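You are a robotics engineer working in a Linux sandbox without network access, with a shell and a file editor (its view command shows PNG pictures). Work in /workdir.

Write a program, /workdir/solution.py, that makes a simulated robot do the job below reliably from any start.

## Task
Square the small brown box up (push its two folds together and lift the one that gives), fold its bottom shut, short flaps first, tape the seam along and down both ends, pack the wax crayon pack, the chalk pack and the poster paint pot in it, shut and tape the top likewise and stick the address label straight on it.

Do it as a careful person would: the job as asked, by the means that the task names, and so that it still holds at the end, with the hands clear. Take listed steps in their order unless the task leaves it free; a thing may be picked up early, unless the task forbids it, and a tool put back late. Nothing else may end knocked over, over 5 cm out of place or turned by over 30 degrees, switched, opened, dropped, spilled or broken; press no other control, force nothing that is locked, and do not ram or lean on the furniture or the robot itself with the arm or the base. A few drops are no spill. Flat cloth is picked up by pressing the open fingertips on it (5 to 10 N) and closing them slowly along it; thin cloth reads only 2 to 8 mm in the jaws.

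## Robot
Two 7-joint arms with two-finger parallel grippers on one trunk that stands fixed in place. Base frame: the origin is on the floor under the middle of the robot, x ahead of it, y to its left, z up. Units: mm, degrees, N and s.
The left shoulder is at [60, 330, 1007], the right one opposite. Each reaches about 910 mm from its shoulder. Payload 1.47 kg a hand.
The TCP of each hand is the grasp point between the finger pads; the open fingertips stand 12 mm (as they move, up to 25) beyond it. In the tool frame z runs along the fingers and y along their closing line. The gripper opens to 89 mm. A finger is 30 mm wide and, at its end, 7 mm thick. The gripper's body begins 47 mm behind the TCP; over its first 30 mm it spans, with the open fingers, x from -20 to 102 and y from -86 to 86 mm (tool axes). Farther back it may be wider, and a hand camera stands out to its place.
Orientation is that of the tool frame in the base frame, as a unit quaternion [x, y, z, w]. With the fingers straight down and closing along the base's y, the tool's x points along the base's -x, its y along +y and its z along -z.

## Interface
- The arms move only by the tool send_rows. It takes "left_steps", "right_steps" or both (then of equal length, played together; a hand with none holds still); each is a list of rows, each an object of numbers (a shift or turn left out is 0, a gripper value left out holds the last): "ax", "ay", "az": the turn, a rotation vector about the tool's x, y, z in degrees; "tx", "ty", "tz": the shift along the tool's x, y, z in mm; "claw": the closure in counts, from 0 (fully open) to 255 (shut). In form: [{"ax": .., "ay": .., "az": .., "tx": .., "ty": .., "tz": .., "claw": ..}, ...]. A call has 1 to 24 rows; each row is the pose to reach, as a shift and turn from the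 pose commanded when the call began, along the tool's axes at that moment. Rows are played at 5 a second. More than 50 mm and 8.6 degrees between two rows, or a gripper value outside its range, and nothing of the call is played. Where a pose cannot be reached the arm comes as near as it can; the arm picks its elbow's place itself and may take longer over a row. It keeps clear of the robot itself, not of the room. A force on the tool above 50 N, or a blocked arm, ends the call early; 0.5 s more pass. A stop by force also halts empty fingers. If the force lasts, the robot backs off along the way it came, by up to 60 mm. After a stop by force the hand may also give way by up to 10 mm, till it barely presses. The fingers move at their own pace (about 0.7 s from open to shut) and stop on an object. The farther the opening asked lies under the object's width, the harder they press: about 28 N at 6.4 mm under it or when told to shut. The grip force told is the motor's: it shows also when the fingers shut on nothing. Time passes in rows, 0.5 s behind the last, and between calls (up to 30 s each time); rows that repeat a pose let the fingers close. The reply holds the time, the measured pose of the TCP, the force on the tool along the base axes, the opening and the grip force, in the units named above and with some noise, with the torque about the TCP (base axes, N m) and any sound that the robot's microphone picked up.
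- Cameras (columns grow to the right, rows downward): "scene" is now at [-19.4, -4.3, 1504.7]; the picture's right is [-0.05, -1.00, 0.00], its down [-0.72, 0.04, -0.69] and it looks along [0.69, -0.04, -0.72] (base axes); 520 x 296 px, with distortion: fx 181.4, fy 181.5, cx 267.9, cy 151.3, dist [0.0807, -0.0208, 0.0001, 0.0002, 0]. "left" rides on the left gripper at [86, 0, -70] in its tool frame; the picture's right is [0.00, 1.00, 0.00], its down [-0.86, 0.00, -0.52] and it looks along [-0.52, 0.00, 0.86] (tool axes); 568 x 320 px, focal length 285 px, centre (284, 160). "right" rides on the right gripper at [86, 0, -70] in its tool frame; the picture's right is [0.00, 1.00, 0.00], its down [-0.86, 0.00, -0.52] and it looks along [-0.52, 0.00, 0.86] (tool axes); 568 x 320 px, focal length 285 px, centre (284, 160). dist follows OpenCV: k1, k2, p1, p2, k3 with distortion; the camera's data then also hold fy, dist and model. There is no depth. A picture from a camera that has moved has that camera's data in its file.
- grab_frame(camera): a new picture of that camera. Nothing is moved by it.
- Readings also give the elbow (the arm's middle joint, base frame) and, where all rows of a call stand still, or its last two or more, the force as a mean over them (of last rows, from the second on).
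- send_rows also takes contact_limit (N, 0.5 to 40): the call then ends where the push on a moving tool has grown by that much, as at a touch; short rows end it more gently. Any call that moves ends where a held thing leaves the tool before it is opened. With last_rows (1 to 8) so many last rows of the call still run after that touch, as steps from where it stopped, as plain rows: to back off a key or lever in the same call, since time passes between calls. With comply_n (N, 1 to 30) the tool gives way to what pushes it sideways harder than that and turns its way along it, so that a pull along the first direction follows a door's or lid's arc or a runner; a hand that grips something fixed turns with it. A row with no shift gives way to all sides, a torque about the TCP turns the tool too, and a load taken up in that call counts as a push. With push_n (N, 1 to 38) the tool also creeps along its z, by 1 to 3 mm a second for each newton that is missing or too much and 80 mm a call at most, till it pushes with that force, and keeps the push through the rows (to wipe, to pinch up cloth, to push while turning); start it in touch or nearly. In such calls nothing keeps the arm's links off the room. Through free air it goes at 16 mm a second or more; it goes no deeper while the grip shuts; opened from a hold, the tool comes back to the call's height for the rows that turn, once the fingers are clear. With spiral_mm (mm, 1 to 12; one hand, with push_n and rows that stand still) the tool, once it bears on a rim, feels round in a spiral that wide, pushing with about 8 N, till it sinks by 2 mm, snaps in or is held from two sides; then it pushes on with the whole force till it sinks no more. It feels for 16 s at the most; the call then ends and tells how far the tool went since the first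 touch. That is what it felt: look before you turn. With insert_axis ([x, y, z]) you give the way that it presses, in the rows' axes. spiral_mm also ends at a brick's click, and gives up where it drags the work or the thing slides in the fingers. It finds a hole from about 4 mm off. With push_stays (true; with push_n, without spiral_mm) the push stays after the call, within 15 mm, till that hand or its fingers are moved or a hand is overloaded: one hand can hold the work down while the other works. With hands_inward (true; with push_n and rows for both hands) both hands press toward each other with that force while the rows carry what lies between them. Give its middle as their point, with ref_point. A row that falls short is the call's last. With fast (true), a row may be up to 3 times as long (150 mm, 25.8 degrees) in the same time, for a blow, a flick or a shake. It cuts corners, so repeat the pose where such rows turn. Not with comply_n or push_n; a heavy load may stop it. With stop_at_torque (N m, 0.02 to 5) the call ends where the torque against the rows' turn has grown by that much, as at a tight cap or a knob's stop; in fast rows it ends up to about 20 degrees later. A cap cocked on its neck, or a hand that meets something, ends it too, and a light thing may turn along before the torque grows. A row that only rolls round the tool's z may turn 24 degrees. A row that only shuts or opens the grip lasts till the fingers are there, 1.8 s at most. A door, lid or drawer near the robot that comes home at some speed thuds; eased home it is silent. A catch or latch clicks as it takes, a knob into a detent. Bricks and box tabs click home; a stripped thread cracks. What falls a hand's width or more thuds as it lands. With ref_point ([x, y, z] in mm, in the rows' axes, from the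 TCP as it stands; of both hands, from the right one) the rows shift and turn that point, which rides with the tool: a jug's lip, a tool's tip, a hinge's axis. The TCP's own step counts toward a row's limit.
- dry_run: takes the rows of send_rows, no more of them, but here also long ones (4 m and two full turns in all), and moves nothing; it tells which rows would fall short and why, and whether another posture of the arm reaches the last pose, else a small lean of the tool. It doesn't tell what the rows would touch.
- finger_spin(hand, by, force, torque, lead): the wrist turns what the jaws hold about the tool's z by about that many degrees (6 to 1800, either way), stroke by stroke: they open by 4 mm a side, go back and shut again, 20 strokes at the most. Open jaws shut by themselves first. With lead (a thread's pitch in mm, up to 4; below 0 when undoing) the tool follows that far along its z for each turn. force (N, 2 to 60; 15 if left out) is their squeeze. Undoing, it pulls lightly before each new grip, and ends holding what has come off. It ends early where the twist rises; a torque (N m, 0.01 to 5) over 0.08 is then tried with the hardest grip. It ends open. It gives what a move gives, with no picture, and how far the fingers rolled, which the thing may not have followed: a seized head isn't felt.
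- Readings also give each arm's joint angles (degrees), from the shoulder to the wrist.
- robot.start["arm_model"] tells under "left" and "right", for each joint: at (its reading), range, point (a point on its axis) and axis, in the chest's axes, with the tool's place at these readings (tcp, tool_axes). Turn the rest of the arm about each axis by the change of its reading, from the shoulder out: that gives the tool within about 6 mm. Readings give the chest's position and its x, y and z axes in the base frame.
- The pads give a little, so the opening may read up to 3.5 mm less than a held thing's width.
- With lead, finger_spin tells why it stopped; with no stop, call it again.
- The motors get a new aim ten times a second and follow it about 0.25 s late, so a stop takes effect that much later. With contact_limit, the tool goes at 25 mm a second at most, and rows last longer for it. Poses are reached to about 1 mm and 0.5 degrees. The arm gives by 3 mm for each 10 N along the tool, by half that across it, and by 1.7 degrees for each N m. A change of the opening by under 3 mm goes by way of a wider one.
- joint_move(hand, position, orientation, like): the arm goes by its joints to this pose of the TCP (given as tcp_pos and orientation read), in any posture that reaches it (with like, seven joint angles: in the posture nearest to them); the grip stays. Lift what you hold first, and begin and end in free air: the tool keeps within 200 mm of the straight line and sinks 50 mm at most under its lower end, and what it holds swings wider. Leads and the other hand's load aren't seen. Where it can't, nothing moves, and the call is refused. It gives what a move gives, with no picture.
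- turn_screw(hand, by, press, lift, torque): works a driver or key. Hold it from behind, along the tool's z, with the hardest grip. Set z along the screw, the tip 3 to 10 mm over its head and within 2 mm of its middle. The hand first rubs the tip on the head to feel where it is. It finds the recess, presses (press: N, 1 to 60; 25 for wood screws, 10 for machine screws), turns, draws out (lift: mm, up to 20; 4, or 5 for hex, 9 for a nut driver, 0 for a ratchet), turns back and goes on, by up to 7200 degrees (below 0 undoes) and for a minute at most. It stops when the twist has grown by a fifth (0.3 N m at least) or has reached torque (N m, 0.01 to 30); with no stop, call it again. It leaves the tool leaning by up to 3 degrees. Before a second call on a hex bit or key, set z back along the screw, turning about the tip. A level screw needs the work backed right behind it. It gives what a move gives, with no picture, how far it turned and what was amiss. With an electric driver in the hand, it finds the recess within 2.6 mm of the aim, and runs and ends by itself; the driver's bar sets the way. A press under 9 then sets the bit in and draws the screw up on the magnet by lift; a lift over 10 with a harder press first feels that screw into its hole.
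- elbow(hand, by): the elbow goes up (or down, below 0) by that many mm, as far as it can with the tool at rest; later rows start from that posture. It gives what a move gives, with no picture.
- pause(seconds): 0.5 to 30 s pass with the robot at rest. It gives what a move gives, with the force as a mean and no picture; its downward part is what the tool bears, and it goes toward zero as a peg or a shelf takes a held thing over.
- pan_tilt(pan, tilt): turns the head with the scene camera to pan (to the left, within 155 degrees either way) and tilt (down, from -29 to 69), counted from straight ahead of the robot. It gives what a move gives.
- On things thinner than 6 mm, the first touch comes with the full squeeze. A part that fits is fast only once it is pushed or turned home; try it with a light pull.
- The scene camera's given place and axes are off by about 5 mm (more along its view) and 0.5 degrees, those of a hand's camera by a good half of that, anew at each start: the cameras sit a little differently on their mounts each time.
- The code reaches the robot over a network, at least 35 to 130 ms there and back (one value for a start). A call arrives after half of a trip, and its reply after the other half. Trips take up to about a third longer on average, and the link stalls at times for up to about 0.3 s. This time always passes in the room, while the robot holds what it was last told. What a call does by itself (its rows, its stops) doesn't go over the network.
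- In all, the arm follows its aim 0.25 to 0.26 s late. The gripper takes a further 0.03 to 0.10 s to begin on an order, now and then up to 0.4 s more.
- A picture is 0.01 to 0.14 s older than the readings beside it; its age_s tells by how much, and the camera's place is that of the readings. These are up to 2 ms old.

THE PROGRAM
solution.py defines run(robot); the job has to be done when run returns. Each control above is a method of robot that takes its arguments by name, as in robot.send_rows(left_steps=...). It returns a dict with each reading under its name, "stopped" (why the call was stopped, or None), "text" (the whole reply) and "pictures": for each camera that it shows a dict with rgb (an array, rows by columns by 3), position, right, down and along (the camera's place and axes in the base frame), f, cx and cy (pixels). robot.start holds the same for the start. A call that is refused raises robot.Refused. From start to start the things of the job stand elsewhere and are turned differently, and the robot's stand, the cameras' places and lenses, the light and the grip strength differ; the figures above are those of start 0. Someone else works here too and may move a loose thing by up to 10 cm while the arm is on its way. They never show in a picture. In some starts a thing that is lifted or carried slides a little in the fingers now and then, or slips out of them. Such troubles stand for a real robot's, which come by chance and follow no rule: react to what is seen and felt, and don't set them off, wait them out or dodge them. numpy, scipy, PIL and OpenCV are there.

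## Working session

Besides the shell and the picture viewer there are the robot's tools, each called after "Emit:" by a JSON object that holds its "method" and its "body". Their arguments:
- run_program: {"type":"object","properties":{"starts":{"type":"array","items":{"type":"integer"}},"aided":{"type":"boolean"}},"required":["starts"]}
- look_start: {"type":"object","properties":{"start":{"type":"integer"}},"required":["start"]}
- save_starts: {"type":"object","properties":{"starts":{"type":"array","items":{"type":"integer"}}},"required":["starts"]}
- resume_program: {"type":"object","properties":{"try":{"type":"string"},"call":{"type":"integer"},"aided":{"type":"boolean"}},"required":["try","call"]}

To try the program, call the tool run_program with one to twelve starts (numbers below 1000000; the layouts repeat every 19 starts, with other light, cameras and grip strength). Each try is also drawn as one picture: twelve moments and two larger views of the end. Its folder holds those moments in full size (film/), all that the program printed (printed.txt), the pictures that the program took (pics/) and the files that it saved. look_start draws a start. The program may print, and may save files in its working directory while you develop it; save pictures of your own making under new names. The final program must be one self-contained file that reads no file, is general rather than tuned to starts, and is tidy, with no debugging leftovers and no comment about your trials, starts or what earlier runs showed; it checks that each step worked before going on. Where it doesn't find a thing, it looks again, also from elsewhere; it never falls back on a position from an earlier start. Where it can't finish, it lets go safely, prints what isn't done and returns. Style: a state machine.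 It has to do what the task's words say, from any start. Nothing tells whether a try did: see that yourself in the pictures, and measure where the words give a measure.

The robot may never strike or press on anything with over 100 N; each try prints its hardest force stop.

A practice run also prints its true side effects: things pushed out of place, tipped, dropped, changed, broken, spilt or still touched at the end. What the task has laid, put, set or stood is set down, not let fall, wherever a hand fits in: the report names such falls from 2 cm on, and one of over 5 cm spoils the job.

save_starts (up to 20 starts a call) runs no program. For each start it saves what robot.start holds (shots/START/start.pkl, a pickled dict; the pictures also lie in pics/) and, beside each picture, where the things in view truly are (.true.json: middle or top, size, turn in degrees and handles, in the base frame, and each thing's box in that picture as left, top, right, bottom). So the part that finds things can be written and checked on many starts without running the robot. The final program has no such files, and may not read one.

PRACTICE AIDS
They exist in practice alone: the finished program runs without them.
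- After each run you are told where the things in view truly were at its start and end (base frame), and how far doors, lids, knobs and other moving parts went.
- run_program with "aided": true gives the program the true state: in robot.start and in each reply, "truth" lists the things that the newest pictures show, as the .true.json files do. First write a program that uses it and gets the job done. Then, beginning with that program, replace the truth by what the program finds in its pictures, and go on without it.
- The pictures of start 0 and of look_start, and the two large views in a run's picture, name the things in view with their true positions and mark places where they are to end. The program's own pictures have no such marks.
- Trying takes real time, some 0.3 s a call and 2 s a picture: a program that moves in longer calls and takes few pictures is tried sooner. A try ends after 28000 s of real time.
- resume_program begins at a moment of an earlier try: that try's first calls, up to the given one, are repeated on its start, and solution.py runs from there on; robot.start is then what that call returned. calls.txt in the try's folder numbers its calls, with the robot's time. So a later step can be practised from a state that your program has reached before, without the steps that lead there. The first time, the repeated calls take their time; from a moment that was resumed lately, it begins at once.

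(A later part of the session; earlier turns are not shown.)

View /workdir/all_scene.png

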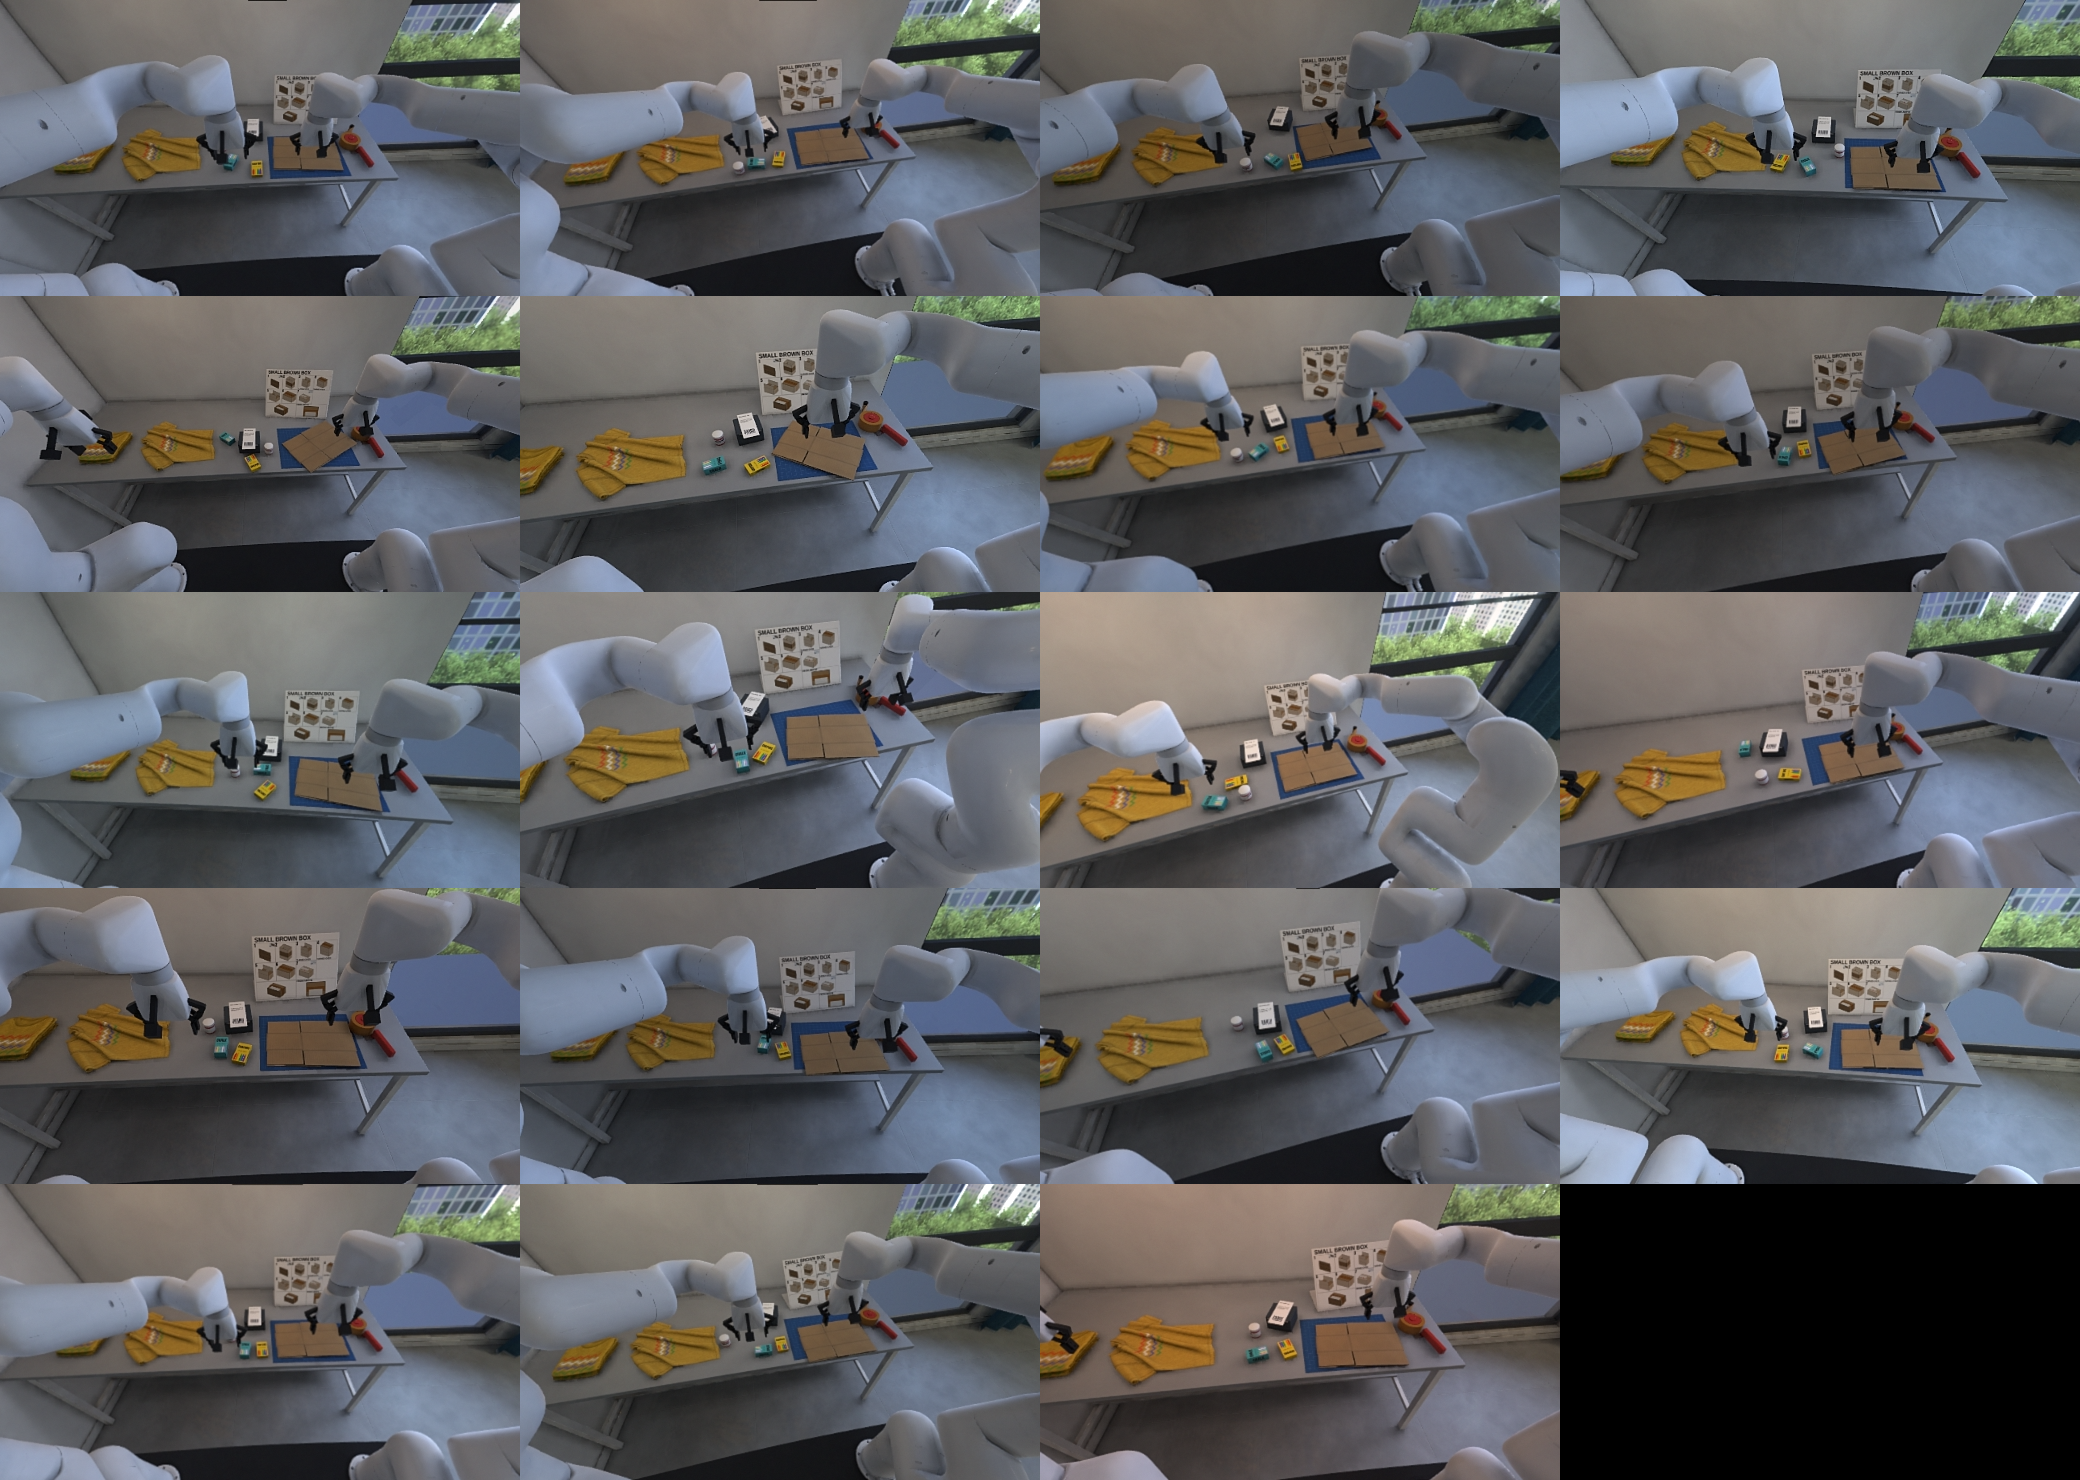

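```bash
mkdir -p /workdir/dev; cd /workdir; cat > dev/explore_lib.py <<'E'
import numpy as np, cv2, pickle, time
from scipy.spatial.transform import Rotation as Rot, Slerp
np.set_printoptions(precision=1, suppress=True, linewidth=160)
def unit(v):
    v=np.asarray(v,float); return v/np.linalg.norm(v)
def rot(axis,deg): return Rot.from_rotvec(unit(axis)*np.radians(deg)).as_matrix()
X,Y,Z=np.eye(3)
def frame(z,y=None,x=None):
    z=unit(z)
    if y is not None:
        y=unit(np.asarray(y,float)-z*np.dot(y,z)); x=np.cross(y,z)
    else:
        x=unit(np.asarray(x,float)-z*np.dot(x,z)); y=np.cross(z,x)
    return np.column_stack([x,y,z])
DOWN=frame(-Z,Y)
class Bot:
    def __init__(s,robot):
        s.r=robot; s.last=robot.start; s.cmd={}
        for h in('left','right'): s.cmd[h]=s.meas(h)
        s.n=0
    def meas(s,h):
        return np.array(s.last[h+'_tcp_pos'],float),Rot.from_quat(s.last[h+'_orientation']).as_matrix()
    def force(s,h): return np.array(s.last[h+'_contact_force'])
    def take(s,r):
        s.last={**s.last,**r}; return r
    def rows(s,h,poses,claw=None):
        p0,R0=s.cmd[h]; out=[]
        for i,(p,R) in enumerate(poses):
            t=R0.T@(p-p0); a=Rot.from_matrix(R0.T@R).as_rotvec(degrees=True)
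            d=dict(tx=t[0],ty=t[1],tz=t[2],ax=a[0],ay=a[1],az=a[2])
            d={k:float(v) for k,v in d.items()}
            if claw is not None: d['claw']=claw
            out.append(d)
        return out
    def play(s,paths,claw={},**kw):
        n=len(next(iter(paths.values())))
        for i in range(0,n,24):
            a={h+'_steps':s.rows(h,P[i:i+24],claw.get(h)) for h,P in paths.items()}
            r=s.take(s.r.send_rows(**a,**kw))
            for h,P in paths.items():
                s.cmd[h]=P[i:i+24][-1]
                if r['stopped'] or np.linalg.norm(s.meas(h)[0]-s.cmd[h][0])>12 or 'push_n' in kw or 'comply_n' in kw: s.cmd[h]=s.meas(h)
            if r['stopped']:
                print('STOP',r['stopped']); return r
        return r
    def go(s,step=45,turn=8,claw={},**kw):
        goals={h:kw.pop(h) for h in('left','right') if h in kw}
        n=1
        for h,(p,R) in goals.items():
            p0,R0=s.cmd[h]
            n=max(n,int(np.ceil(np.linalg.norm(p-p0)/step)),int(np.ceil(Rot.from_matrix(R0.T@R).magnitude()*57.3/turn)))
        paths={}
        for h,(p,R) in goals.items():
            p0,R0=s.cmd[h]; rv=Rot.from_matrix(R0.T@R).as_rotvec()
            paths[h]=[(p0+(np.asarray(p,float)-p0)*k/n,R0@Rot.from_rotvec(rv*k/n).as_matrix()) for k in range(1,n+1)]
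        return s.play(paths,claw,**kw)
    def grip(s,**claw):
        return s.play({h:[s.cmd[h]] for h in claw},claw)
    def snap(s,cam,name=None):
        r=s.take(s.r.grab_frame(camera=cam)); p=r['pictures'][cam]
        if name:
            cv2.imwrite(f'{name}.png',p['rgb'][:,:,::-1]); pickle.dump({'pic':p,'truth':r.get('truth'),'r':{k:v for k,v in r.items() if k not in('pictures','truth')}},open(f'{name}.pkl','wb'))
        return p
    def state(s,tag=''):
        print(tag,'t=%.1f'%s.last['clock'],*[f"| {h[0]} {s.meas(h)[0]} F{s.force(h)} w{s.last[h+'_gripper_width']} g{s.last[h+'_gripper_force']}" for h in('left','right')])
CAM=np.array([86.,0,-70]); CAMR=np.column_stack([[0,1,0],[-.856,0,-.517],[-.517,0,.856]])
def cam_pose(eye,target,right):
    a=unit(np.asarray(target,float)-eye); r=unit(np.asarray(right,float)-a*np.dot(right,a)); C=np.column_stack([r,np.cross(a,r),a])
    R=Rot.from_matrix(C@CAMR.T).as_matrix()
    return np.asarray(eye,float)-R@CAM,R
def things(r):
    t=r.get('truth'); 
    if isinstance(t,dict): t=t.get('things',t)
    return {a['name']:a for a in t}
E
cat > dev/e1.py <<'E'
def run(robot):
    b=Bot(robot)
    print(type(robot.start.get('truth')), robot.start.get('truth'))
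    r=b.go(left=(np.array([450,350,1080]),DOWN)); print(r['text']); print(r.keys(), r['pictures'].keys())
    # sheet
    b.go(right=cam_pose([640,-300,1000],[1030,-300,900],Y)); b.state(); b.snap('right','sheet1')
    b.go(right=cam_pose([720,-300,1010],[1030,-300,880],Y)); b.state(); b.snap('right','sheet2')
    b.go(right=cam_pose([650,-560,1050],[690,-560,760],Y)); b.state(); b.snap('right','gun1')
    b.go(right=cam_pose([760,-560,980],[760,-560,760],Y)); b.state(); b.snap('right','gun2')
    b.go(right=cam_pose([760,-400,930],[760,-560,760],Y)); b.state(); b.snap('right','gun3')
    b.go(right=cam_pose([560,-560,930],[720,-560,760],Y)); b.state(); b.snap('right','gun4')
    b.go(right=cam_pose([640,-270,1100],[670,-270,740],Y)); b.state(); b.snap('right','box1')
    b.go(right=cam_pose([400,-270,850],[600,-270,740],Y)); b.state(); b.snap('right','box2')
    b.go(right=(np.array([450,-450,1080]),DOWN))
    b.go(left=cam_pose([760,40,1020],[790,40,800],Y)); b.state(); b.snap('left','lab1')
    b.go(left=cam_pose([600,40,900],[790,40,780],Y)); b.state(); b.snap('left','lab2')
    b.go(left=cam_pose([740,240,930],[780,40,790],Y)); b.state(); b.snap('left','lab3')
    b.go(left=(np.array([450,450,1080]),DOWN))
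    b.snap('scene','scene1')
    print(b.last['truth'])
E
cat dev/explore_lib.py dev/e1.py > solution.py
```

```text
(no output)
```

Emit:
{"method": "run_program", "body": {"starts": [16], "aided": true}}

```text
start 16: the program ran to its end; ended at 33 s after 26 calls; force stops 0; side effects: none; picture: runs/003_start16/film.png
truly, at the start (base frame, mm): small brown box middle [673.0, -185.0, 734.0], turned -90.0 degrees; wax crayon pack middle [598.0, 2.0, 741.0], turned -87.0 degrees; small brown box inside top [628.0, -185.0, 810.0], turned -90.0 degrees; chalk pack middle [593.0, 90.0, 748.0], turned -94.0 degrees; poster paint pot middle [687.0, 173.0, 758.0], turned -54.0 degrees; address label middle [803.0, 40.0, 805.0], turned -90.0 degrees; small brown box front bottom flap middle [584.0, -185.0, 734.0], turned to 0.0 degrees (shut 90.0, open 0.0); small brown box left bottom flap middle [588.0, -150.0, 740.0], turned to 0.0 degrees (shut 90.0, open 0.0); small brown box back bottom flap middle [584.0, -335.0, 743.0], turned to 0.0 degrees (shut 90.0, open 0.0); small brown box left wall middle [673.0, -150.0, 740.0], turned to 2.0 degrees (shut 90.0, open 0.0); label feeder middle [804.0, 40.0, 767.0], turned -90.0 degrees; small brown box back wall middle [673.0, -335.0, 743.0], turned to 178.0 degrees (shut 90.0, open 0.0)
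truly, at the end (base frame, mm): small brown box middle [673.0, -185.0, 734.0], turned -90.0 degrees; wax crayon pack middle [598.0, 2.0, 741.0], turned -87.0 degrees; small brown box inside top [628.0, -185.0, 810.0], turned -90.0 degrees; chalk pack middle [593.0, 90.0, 748.0], turned -94.0 degrees; poster paint pot middle [687.0, 173.0, 758.0], turned -54.0 degrees; address label middle [803.0, 40.0, 805.0], turned -90.0 degrees; small brown box back bottom flap middle [584.0, -335.0, 743.0], turned to 0.0 degrees (shut 90.0, open 0.0); small brown box back wall middle [673.0, -335.0, 743.0], turned to 178.0 degrees (shut 90.0, open 0.0); red tape gun middle [707.0, -551.0, 759.0], turned 10.0 degrees
truly, parts that move: small brown box front bottom flap turns from 90 (shut) to 0 (open) degrees: 0 at the start, 0 to 0 on the way, 0 at the end; small brown box left bottom flap turns from 90 (shut) to 0 (open) degrees: 0 at the start, 0 to 0 on the way, 0 at the end; small brown box back bottom flap turns from 90 (shut) to 0 (open) degrees: 0 at the start, 0 to 0 on the way, 0 at the end; small brown box left wall turns from 90 (shut) to 0 (open) degrees: 2 at the start, 2 to 2 on the way, 2 at the end; small brown box back wall turns from 90 (shut) to 0 (open) degrees: 178 at the start, 178 to 178 on the way, 178 at the end; small brown box back top flap turns from 90 (shut) to 0 (open) degrees: 0 at the start, 0 to 0 on the way, 0 at the end; small brown box front top flap turns from 90 (shut) to 0 (open) degrees: 0 at the start, 0 to 0 on the way, 0 at the end; small brown box left top flap turns from 90 (shut) to 0 (open) degrees: 0 at the start, 0 to 0 on the way, 0 at the end
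w89.3 g0.0
 t=10.9 | l [ 448.9  351.6 1077.3] F[ 0.8 -0.4  1.1] w88.8 g0.0 | r [ 765.3 -431.2  977.8] F[-0.2  0.6  0. ] w89.3 g0.1
 t=13.5 | l [ 448.9  351.4 1077.1] F[ 1.1 -0.7 -0.2] w88.8 g0.1 | r [ 659.8 -560.2  877.8] F[ 0.2  0.  -0.5] w89.3 g0.0
 t=16.9 | l [ 448.9  351.4 1077.1] F[0.1 1.3 0.7] w88.8 g0.0 | r [ 678.3 -353.7  961.1] F[ 1.  -0.5  0.5] w89.3 g0.0
 t=19.5 | l [ 448.9  351.4 1077. ] F[-0.2 -0.4  0.4] w88.8 g0.0 | r [ 508.  -269.1  833.2] F[ 0.4 -0.2  0.3] w89.3 g0.1
 t=24.6 | l [661.5 168.6 985.5] F[ 0.1  0.  -0.1] w88.8 g0.0 | r [ 449.3 -449.  1082.1] F[-0.2 -0.1  0.3] w89.3 g0.1
 t=26.9 | l [709.1  40.9 877.7] F[-0.4 -0.2 -0.4] w88.8 g0.1 | r [ 449.1 -449.2 1082.1] F[ 0.1 -0.2 -0.5] w89.3 g0.1
 t=29.2 | l [761.5 115.1 881. ] F[ 0.2  1.1 -0.7] w88.8 g0.1 | r [ 449.1 -449.1 1082.1] F[ 0.5 -0.2  0.3] w89.3 g0.1
[{'name': 'small brown box', 'centre': [673.0, -185.0, 734.0], 'size': [220.0, 101.0, 4.0], 'yaw': -90.0, 'tilt': 0, 'foot_top_z': [732.0, 735.0]}, {'name': 'wax crayon pack', 'centre': [598.0, 2.0, 741.0], 'size': [55.0, 95.0, 22.0], 'yaw': -87.0, 'tilt': 0, 'foot_top_z': [730.0, 752.0]}, {'name': 'small brown box inside', 'top': [628.0, -185.0, 810.0], 'size': [208.0, 138.0], 'yaw': -90.0}, {'name': 'chalk pack', 'centre': [593.0, 90.0, 748.0], 'size': [48.0, 86.0, 36.0], 'yaw': -94.0, 'tilt': 0, 'foot_top_z': [730.0, 766.0]}, {'name': 'poster paint pot', 'centre': [687.0, 173.0, 758.0], 'size': [48.0, 48.0, 56.0], 'yaw': -54.0, 'tilt': 0, 'foot_top_z': [730.0, 786.0]}, {'name': 'address label', 'centre': [803.0, 40.0, 805.0], 'size': [70.0, 164.0, 0.0], 'yaw': -90.0, 'tilt': 0, 'foot_top_z': [804.0, 806.0]}, {'name': 'small brown box right bottom flap', 'centre': [588.0, -370.0, 736.0], 'handles': [[558.0, -346.0, 736.0]], 'moves': 'turns', 'axis':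 [0.0, 1.0, -0.03], 'pivot': [626.0, -370.0, 736.0], 'now': -0.0, 'shut_open': [90.0, 0.0]}, {'name': 'small brown box back bottom flap', 'centre': [584.0, -335.0, 743.0], 'handles': [[554.0, -371.0, 743.0]], 'moves': 'turns', 'axis': [0.0, -1.0, 0.0], 'pivot': [622.0, -335.0, 743.0], 'now': 0.0, 'shut_open': [90.0, 0.0]}, {'name': 'small brown box back wall', 'centre': [673.0, -335.0, 743.0], 'moves': 'turns', 'axis': [-1.0, 0.0, 0.0], 'pivot': [673.0, -445.0, 741.0], 'now': 178.0, 'shut_open': [90.0, 0.0]}, {'name': 'red tape gun', 'centre': [707.0, -551.0, 759.0], 'size': [307.0, 125.0, 58.0], 'yaw': 10.0, 'tilt': 0, 'foot_top_z': [730.0, 788.0], 'handles': [[618.0, -585.0, 759.0]]}]
```

```bash
cd /workdir; ls runs/003_start16 runs/003_start16/*/ | head -100; head -c 5000 runs/003_start16/printed.txt | tail -c 2500; cat runs/003_start16/calls.txt
```

```text
runs/003_start16:
box1.pkl
box1.png
box2.pkl
box2.png
calls.txt
film
film.png
gun1.pkl
gun1.png
gun2.pkl
gun2.png
gun3.pkl
gun3.png
gun4.pkl
gun4.png
lab1.pkl
lab1.png
lab2.pkl
lab2.png
lab3.pkl
lab3.png
pics
printed.txt
scene1.pkl
scene1.png
sheet1.pkl
sheet1.png
sheet2.pkl
sheet2.png
solution.py

runs/003_start16/film/:
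00_0s.png
01_6s.png
02_6s.png
03_14s.png
04_20s.png
05_20s.png
06_25s.png
07_25s.png
08_33s.png
09_33s.png
10_33s.png
11_33s.png

runs/003_start16/pics/:
000_left.json
000_left.png
000_right.json
000_right.png
000_scene.json
000_scene.png
003_right.json
003_right.png
006_right.json
006_right.png
008_right.json
008_right.png
010_right.json
010_right.png
012_right.json
012_right.png
015_right.json
015_right.png
017_right.json
017_right.png
020_right.json
020_right.png
024_left.json
024_left.png
026_left.json
026_left.png
028_left.json
028_left.png
031_scene.json
031_scene.png
[-0.01, 0.02, 0.0]
right_gripper_width: 89.3
right_gripper_force: 0.1
right_joint angles: [78.3, -34.5, -44.4, 119.7, -23.4, 86.7, -139.2]
right_elbow: [70.5, -471.3, 1271.4]
left joints allow a turn about the tool's z of: [0.0, -360.0]
chest position: [-0.1, -0.0, 1006.8]
chest axes: [[1.0, 0.0001, -0.0001], [-0.0001, 1.0, 0.0001], [0.0001, -0.0001, 1.0]]
head pan, tilt: [-2.4, 46.6]
dict_keys(['stopped', 'text', 'clock', 'left_tcp_pos', 'left_orientation', 'left_contact_force', 'left_torque', 'left_gripper_width', 'left_gripper_force', 'left_joint angles', 'left_elbow', 'right_tcp_pos', 'right_orientation', 'right_contact_force', 'right_torque', 'right_gripper_width', 'right_gripper_force', 'right_joint angles', 'right_elbow', "left joints allow a turn about the tool's z of", 'chest position', 'chest axes', 'head pan, tilt', 'truth', 'pictures']) dict_keys([])
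 t=4.2 | l [ 448.9  351.6 1077.3] F[-0.7  0.   0.5] w88.8 g0.0 | r [ 749.9 -300.3 1010. ] F[-0.2 -1.1 -0.4] w89.3 g0.1
 t=6.2 | l [ 448.9  351.6 1077.3] F[ 0.9 -0.2  0.5] w88.8 g0.0 | r [ 830.8 -300.5 1005.4] F[-0.4 -0.1 -0.1] w89.3 g0.0
 t=8.1 | l [ 449.1  351.5 1077.2] F[-0.7 -0.4 -0.6] w88.8 g0.1 | r [ 765.5 -431.5  978.4] F[ 0.6 -0.3 -0.7] w89.3 g0.0
 t=9.9 | l [ 448.9  351.6 1077.3] F[-0.2 -0.5  0.8] w88.8 g0.1 | r [ 765.3 -431.6  978.6] F[-0.4 -0.5 -0.6] w89.3 g0.0
 t=10.9 | l [ 448.9  351.6 1077.3] F[ 0.8 -0.4  1.1] w88.8 g0.0 | r [ 765.3 -431.2  977.8] F[-0.2  0.6  0. ] w89.3 g0.1
 t=13.5 | l [ 448.9  351.4 1077.1] F[ 1.1 -0.7 -0.2] w88.8 g0.1 | r [ 659.8 -560.2  877.8] F[ 0.2  0.  -0.5] w89.3 g0.0
 t=16.9 | l [ 448.9  351.4 1077.1] F[0.1 1.3 0.7] w88.8 g0.0 | r [ 678.3 -353.7  961.1] F[ 1.  -0.5  0.5] w89.3 g0.0
 t=19.5 | l [ 448.9  351.4 1077. ] F[-0.2 -0.4  0.4] w88.8 g0.0 | r [ 508.  -269.1  833.2] F[ 0.4 -0.2  0.3] w89.3 g0.1
 t=24.6 | l [661.5 168.6 985.5] F[ 0.1  0.  -0.1] w88.8 g0.0 | r [ 449.3 -449.  1082.1] F[-0.2 -0.1  0.3] w89.3 g0.1
 t=26.9 | l [709.1  40.9 877.7] F[-0.4 -0.2 -0.4] w88.8 g0.1 | r [ 449.1 -449.2 1082.1] F[ 0.1 -0.2 -0.5] w89.3 g0.1
 t=29.2 | l [761.5 115.1 881. ] F[ 0.2  1.1 -0.7] w88.8 g0.1 | r [ 449.1 -449.1 1082.1] F[ 0.5 -0.2  0.3] w89.3 g0.1
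[{'name': 'small brown box', 'centre': [673.0, -185.0, 734.0], 'size': [220.0, 101.0, 4.0], 'yaw': -90.0, 'tilt': 0, 'foot_top_z': [732.0, 735.0]}, {'name': 'wax crayon pack', 'centre': [598.0, 2.0, 741.0], 'size': [55.0, 95.0, 22.0], 'yaw': -87.0, 'tilt': 0, 'foot_top_z': [730.0, 752.0]}, {'name': 'small brown box insi1 1.8 s send_rows
2 4.2 s send_rows
3 4.3 s grab_frame
4 6.2 s send_rows
5 6.3 s grab_frame
6 8.1 s send_rows
7 8.3 s grab_frame
8 9.9 s send_rows
9 10.0 s grab_frame
10 10.9 s send_rows
11 11.0 s grab_frame
12 13.5 s send_rows
13 13.7 s grab_frame
14 16.9 s send_rows
15 17.0 s grab_frame
16 19.5 s send_rows
17 19.6 s grab_frame
18 21.7 s send_rows
19 24.6 s send_rows
20 24.7 s grab_frame
21 26.9 s send_rows
22 27.0 s grab_frame
23 29.2 s send_rows
24 29.3 s grab_frame
25 33.2 s send_rows
26 33.4 s grab_frame
```

View /workdir/runs/003_start16/film.png

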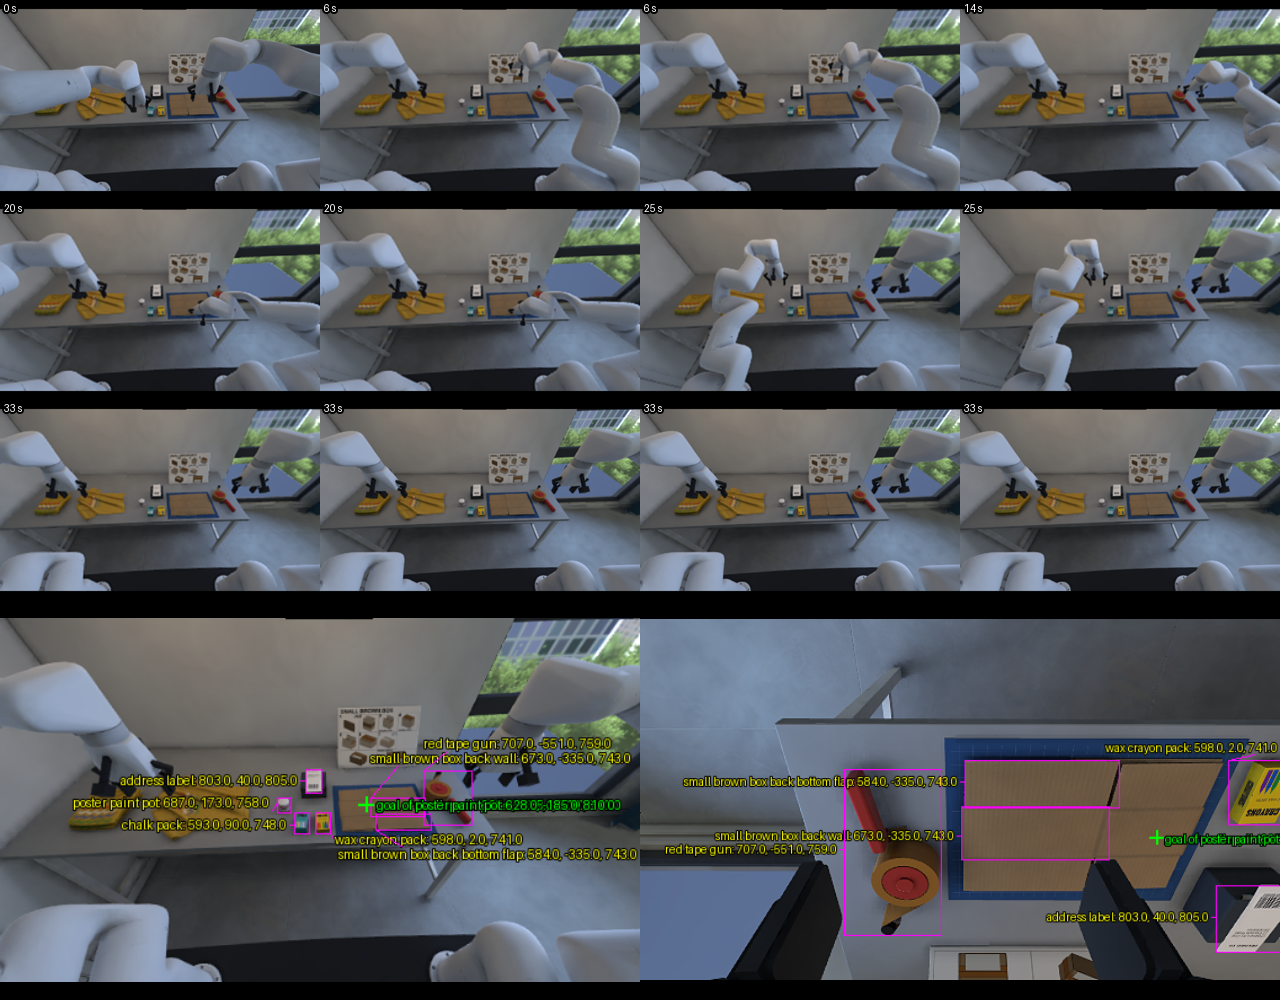

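```bash
cd /workdir; cat > dev/mont.py <<'E'
import sys,cv2,numpy as np
# usage: mont.py out cols scale files... (suffix :r rotates by 180)
out,cols,sc=sys.argv[1],int(sys.argv[2]),float(sys.argv[3]); ims=[]
for f in sys.argv[4:]:
    r=f.endswith(':r'); f=f[:-2] if r else f
    im=cv2.imread(f)
    if im is None: print('missing',f); continue
    if r: im=im[::-1,::-1].copy()
    im=cv2.resize(im,(int(568*sc),int(320*sc)),interpolation=cv2.INTER_CUBIC if sc>1 else cv2.INTER_AREA)
    cv2.putText(im,f.split('/')[-1][:-4],(4,14),0,.5,(0,255,255),1); ims.append(im)
while len(ims)%cols: ims.append(ims[0]*0)
cv2.imwrite(out,np.vstack([np.hstack(ims[i:i+cols]) for i in range(0,len(ims),cols)]))
E
cd runs/003_start16; python3 ../../dev/mont.py /workdir/m.png 1 2.8 sheet2.png:r; python3 ../../dev/mont.py /workdir/m2.png 3 1.15 gun1.png:r gun2.png:r gun3.png:r gun4.png:r box1.png:r box2.png:r lab1.png:r lab2.png:r lab3.png:r
```

```text
(no output)
```

View /workdir/m.png

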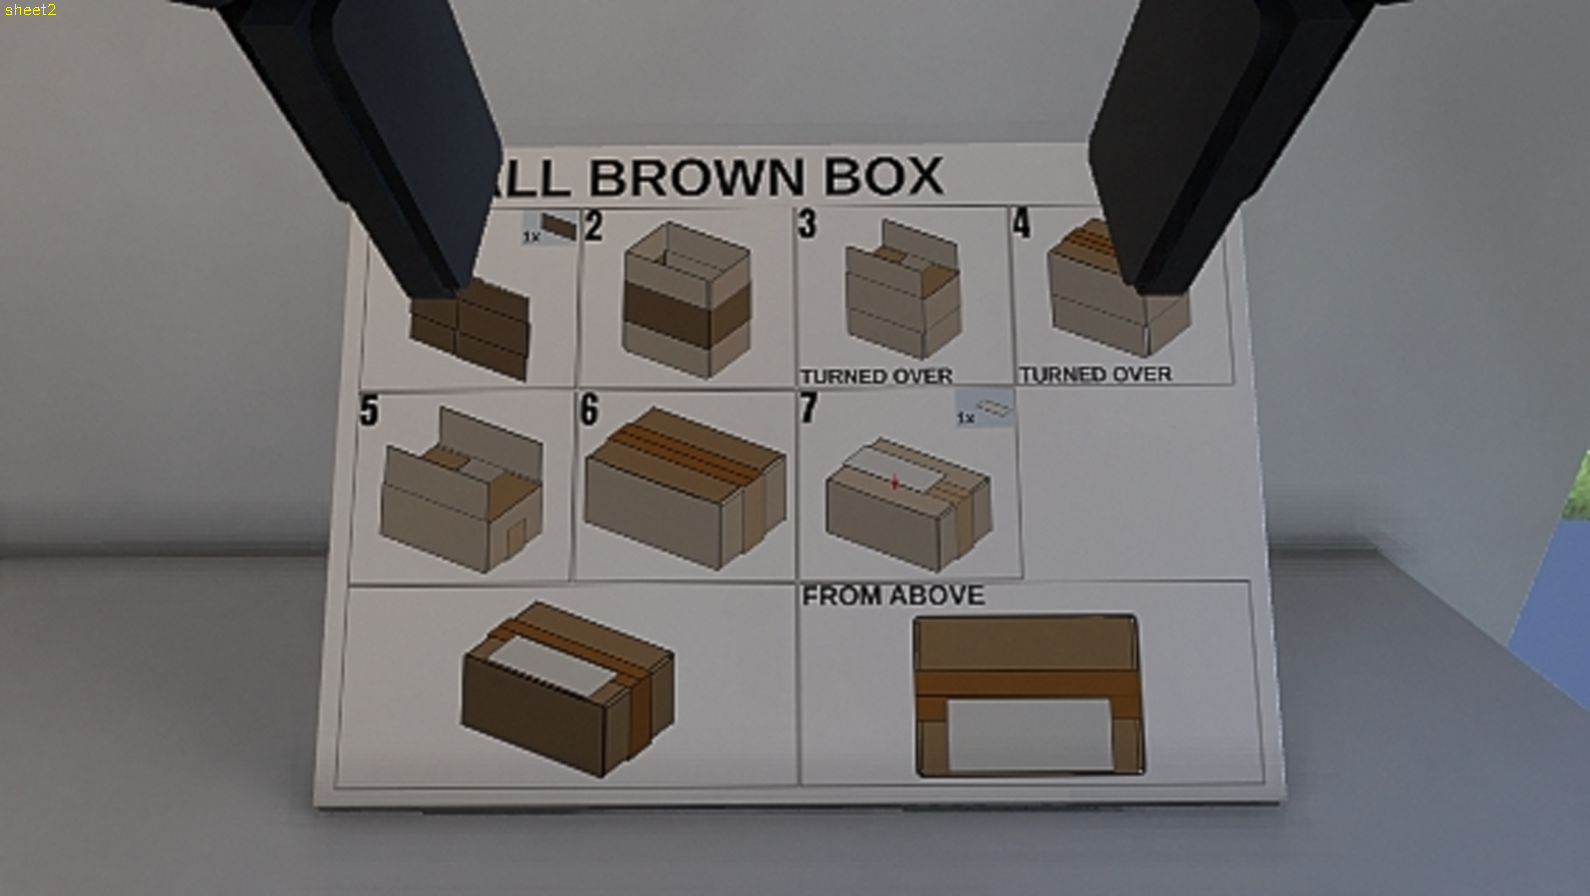

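View /workdir/m2.png

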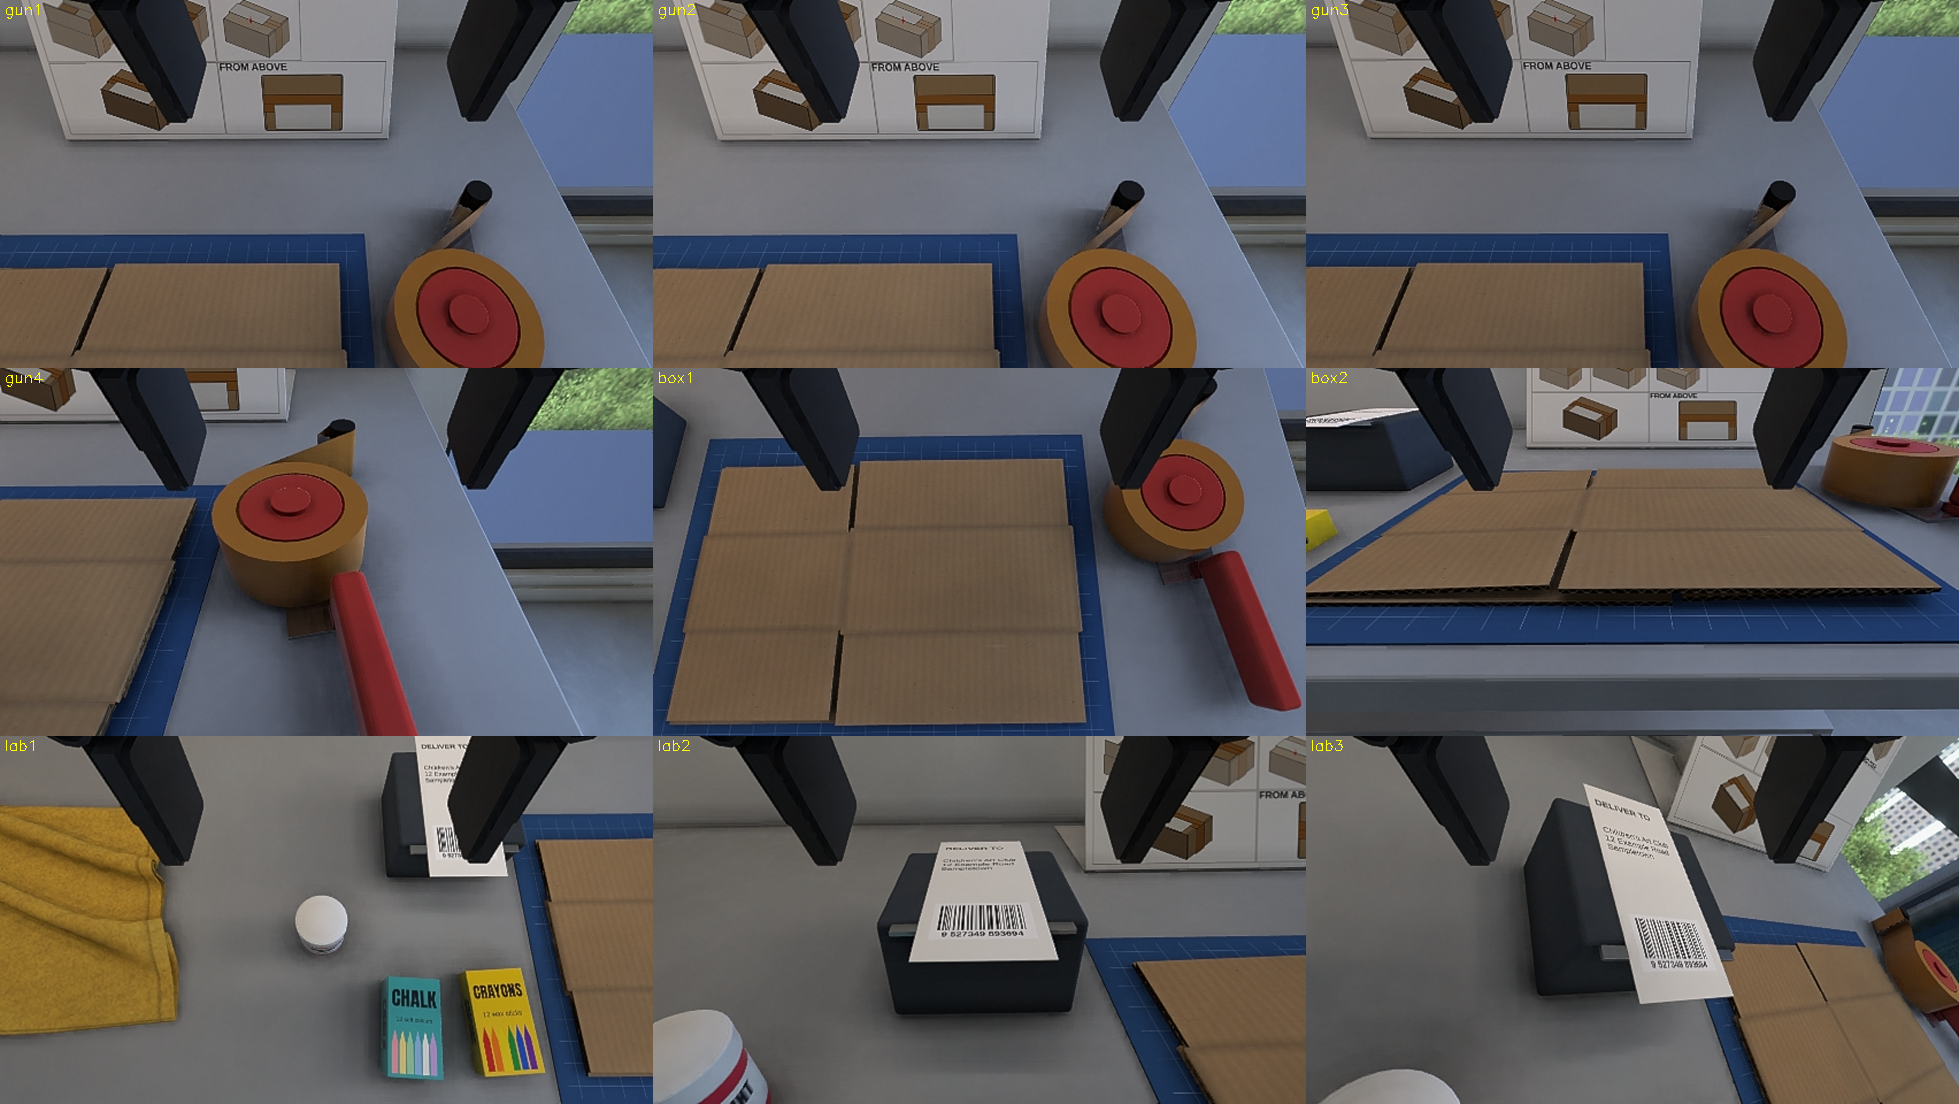

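```bash
cd /workdir; cat > dev/kin.py <<'E'
import numpy as np, pickle
from scipy.spatial.transform import Rotation as Rot
def rodr(a,t):
    K=np.array([[0,-a[2],a[1]],[a[2],0,-a[0]],[-a[1],a[0],0]]); return np.eye(3)+np.sin(t)*K+(1-np.cos(t))*K@K
class Kin:
    def __init__(s,m,chest=(0,0,1007.)):
        s.at=np.array(m['at']); s.rng=np.array(m['range']); s.pt=np.array(m['point'])+chest; s.ax=np.array(m['axis']); s.ax/=np.linalg.norm(s.ax,axis=1)[:,None]
        s.tcp=np.array(m['tcp'])+chest; s.R=np.array(m['tool_axes']).T
    def fk(s,q,full=False):
        R=np.eye(3); t=np.zeros(3); P=[];A=[]
        for i in range(7):
            P.append(R@s.pt[i]+t); A.append(R@s.ax[i])
            Ri=rodr(s.ax[i],np.radians(q[i]-s.at[i])); t=t+R@(s.pt[i]-Ri@s.pt[i]); R=R@Ri
        p=R@s.tcp+t
        if full: return p,R@s.R,np.array(P),np.array(A)
        return p,R@s.R
    def ik(s,p,R,q,it=60):
        q=np.array(q,float)
        for k in range(it):
            p1,R1,P,A=s.fk(q,True)
            e=np.r_[p-p1,200*Rot.from_matrix(R@R1.T).as_rotvec()]
            if np.linalg.norm(e)<.3: break
            J=np.vstack([np.cross(A,p1-P).T,200*A.T])
            free=np.ones(7,bool)
            for _ in range(2):
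                Jf=J*free; dq=np.degrees(Jf.T@np.linalg.solve(Jf@Jf.T+100*np.eye(6),e)); dq*=min(1,20/np.abs(dq).max())
                free&=~(((q+dq)<s.rng[:,0]+2)|((q+dq)>s.rng[:,1]-2))
            q=np.clip(q+dq,s.rng[:,0]+2,s.rng[:,1]-2)
        return q,np.linalg.norm(e)
def load(i=16):
    st=pickle.load(open(f'/workdir/shots/{i}/start.pkl','rb'))
    return {h:Kin(st['arm_model'][h]) for h in('left','right')}
if __name__=='__main__':
    np.set_printoptions(precision=1,suppress=True,linewidth=150)
    K=load()
    for h,k in K.items():
        p,R,P,A=k.fk(np.zeros(7),True); print(h,p,R,P,A,sep='\n')
    print(K['right'].fk([78.3, -34.5, -44.4, 119.7, -23.4, 86.7, -139.2]))
E
python3 dev/kin.py; head -30 runs/003_start16/printed.txt | cut -c1-200
```

```text
left
[ -40.8  330.  1889.4]
[[-1.  0.  0.]
 [-0. -1. -0.]
 [ 0. -0.  1.]]
[[  60.   330.  1007. ]
 [  60.   330.  1007. ]
 [  60.1  330.  1300. ]
 [ 112.5  330.  1300. ]
 [  35.1  330.  1642.6]
 [  35.1  330.  1642.6]
 [ -40.8  330.  1739.6]]
[[ 0.  0. -1.]
 [ 0.  1.  0.]
 [-0.  0. -1.]
 [-0.  1. -0.]
 [-0.  0. -1.]
 [-0.  1.  0.]
 [-0.  0. -1.]]
right
[ -41.  -330.1 1889.3]
[[-1.  0.  0.]
 [-0. -1. -0.]
 [ 0. -0.  1.]]
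[[  60.  -330.  1007. ]
 [  60.  -330.  1007. ]
 [  60.  -330.  1300. ]
 [ 112.5 -330.  1300. ]
 [  35.  -330.1 1642.5]
 [  35.  -330.1 1642.5]
 [ -41.  -330.1 1739.5]]
[[ 0.  0.  1.]
 [-0.  1.  0.]
 [ 0.  0.  1.]
 [-0.  1.  0.]
 [ 0. -0.  1.]
 [-0.  1.  0.]
 [ 0. -0.  1.]]
(array([ 408.3, -217.1, 1074.5]), array([[-1., -0.,  0.],
       [-0.,  1.,  0.],
       [-0.,  0., -1.]]))
<class 'list'> [{'name': 'small brown box', 'centre': [673.0, -185.0, 734.0], 'size': [220.0, 101.0, 4.0], 'yaw': -90.0, 'tilt': 0, 'foot_top_z': [732.0, 735.0]}, {'name': 'wax crayon pack', 'centre':
clock: 1.8
left_tcp_pos: [448.9, 351.9, 1077.1]
left_orientation: [0.001, 1.0, -0.001, 0.0]
left_contact_force: [-0.6, -0.4, 0.2]
left_torque: [0.0, 0.0, 0.03]
left_gripper_width: 88.8
left_gripper_force: 0.1
left_joint angles: [28.9, -19.7, -26.7, 116.4, -8.7, 81.5, -175.2]
left_elbow: [24.0, 377.1, 1296.8]
right_tcp_pos: [408.8, -217.5, 1074.3]
right_orientation: [0.001, 1.0, 0.0, 0.0]
right_contact_force: [0.1, -0.4, -0.8]
right_torque: [-0.01, 0.02, 0.0]
right_gripper_width: 89.3
right_gripper_force: 0.1
right_joint angles: [78.3, -34.5, -44.4, 119.7, -23.4, 86.7, -139.2]
right_elbow: [70.5, -471.3, 1271.4]
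left joints allow a turn about the tool's z of: [0.0, -360.0]
chest position: [-0.1, -0.0, 1006.8]
chest axes: [[1.0, 0.0001, -0.0001], [-0.0001, 1.0, 0.0001], [0.0001, -0.0001, 1.0]]
head pan, tilt: [-2.4, 46.6]
dict_keys(['stopped', 'text', 'clock', 'left_tcp_pos', 'left_orientation', 'left_contact_force', 'left_torque', 'left_gripper_width', 'left_gripper_force', 'left_joint angles', 'left_elbow', 'right_tc
 t=4.2 | l [ 448.9  351.6 1077.3] F[-0.7  0.   0.5] w88.8 g0.0 | r [ 749.9 -300.3 1010. ] F[-0.2 -1.1 -0.4] w89.3 g0.1
 t=6.2 | l [ 448.9  351.6 1077.3] F[ 0.9 -0.2  0.5] w88.8 g0.0 | r [ 830.8 -300.5 1005.4] F[-0.4 -0.1 -0.1] w89.3 g0.0
 t=8.1 | l [ 449.1  351.5 1077.2] F[-0.7 -0.4 -0.6] w88.8 g0.1 | r [ 765.5 -431.5  978.4] F[ 0.6 -0.3 -0.7] w89.3 g0.0
 t=9.9 | l [ 448.9  351.6 1077.3] F[-0.2 -0.5  0.8] w88.8 g0.1 | r [ 765.3 -431.6  978.6] F[-0.4 -0.5 -0.6] w89.3 g0.0
 t=10.9 | l [ 448.9  351.6 1077.3] F[ 0.8 -0.4  1.1] w88.8 g0.0 | r [ 765.3 -431.2  977.8] F[-0.2  0.6  0. ] w89.3 g0.1
 t=13.5 | l [ 448.9  351.4 1077.1] F[ 1.1 -0.7 -0.2] w88.8 g0.1 | r [ 659.8 -560.2  877.8] F[ 0.2  0.  -0.5] w89.3 g0.0
 t=16.9 | l [ 448.9  351.4 1077.1] F[0.1 1.3 0.7] w88.8 g0.0 | r [ 678.3 -353.7  961.1] F[ 1.  -0.5  0.5] w89.3 g0.0
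```

```bash
cd /workdir; cat >> dev/explore_lib.py <<'E'
def jmove(b,h,p,R,like=None):
    kw={} if like is None else {'like':[float(a) for a in like]}
    r=b.take(b.r.joint_move(hand=h,position=[float(a) for a in p],orientation=[float(a) for a in Rot.from_matrix(R).as_quat()],**kw))
    b.cmd[h]=b.meas(h); return r
OUT=frame(-Z,-Y)
E
cat > dev/e2.py <<'E'
def run(robot):
    b=Bot(robot)
    r=jmove(b,'left',[450,400,1080],OUT,[0,0,0,90,0,90,0]); print(r['text'])
    r=jmove(b,'right',[500,-400,1050],OUT,[0,0,0,90,0,90,0]); print(r['text'])
    def v(n,eye,t,right=-Y):
        b.go(right=cam_pose(eye,t,right)); b.state(n); print(b.last['right_joint angles']); b.snap('right',n)
    v('g1',[710,-550,1060],[710,-550,760])
    v('g2',[800,-550,940],[800,-550,760])
    v('g3',[860,-560,930],[810,-550,760])
    v('g4',[790,-440,900],[810,-550,760])
    v('g5',[790,-660,900],[810,-550,760])
    v('g6',[760,-720,830],[810,-550,760],[-1,-.3,0])
    v('g7',[650,-760,850],[700,-550,760],[-1,-.3,0])
    v('g8',[640,-560,950],[640,-560,760])
    v('g9',[720,-380,900],[720,-550,760])
    v('b1',[673,-260,1100],[673,-260,740])
    b.snap('scene','scene1')
E
cat dev/explore_lib.py dev/e2.py > solution.py
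```

```text
(no output)
```

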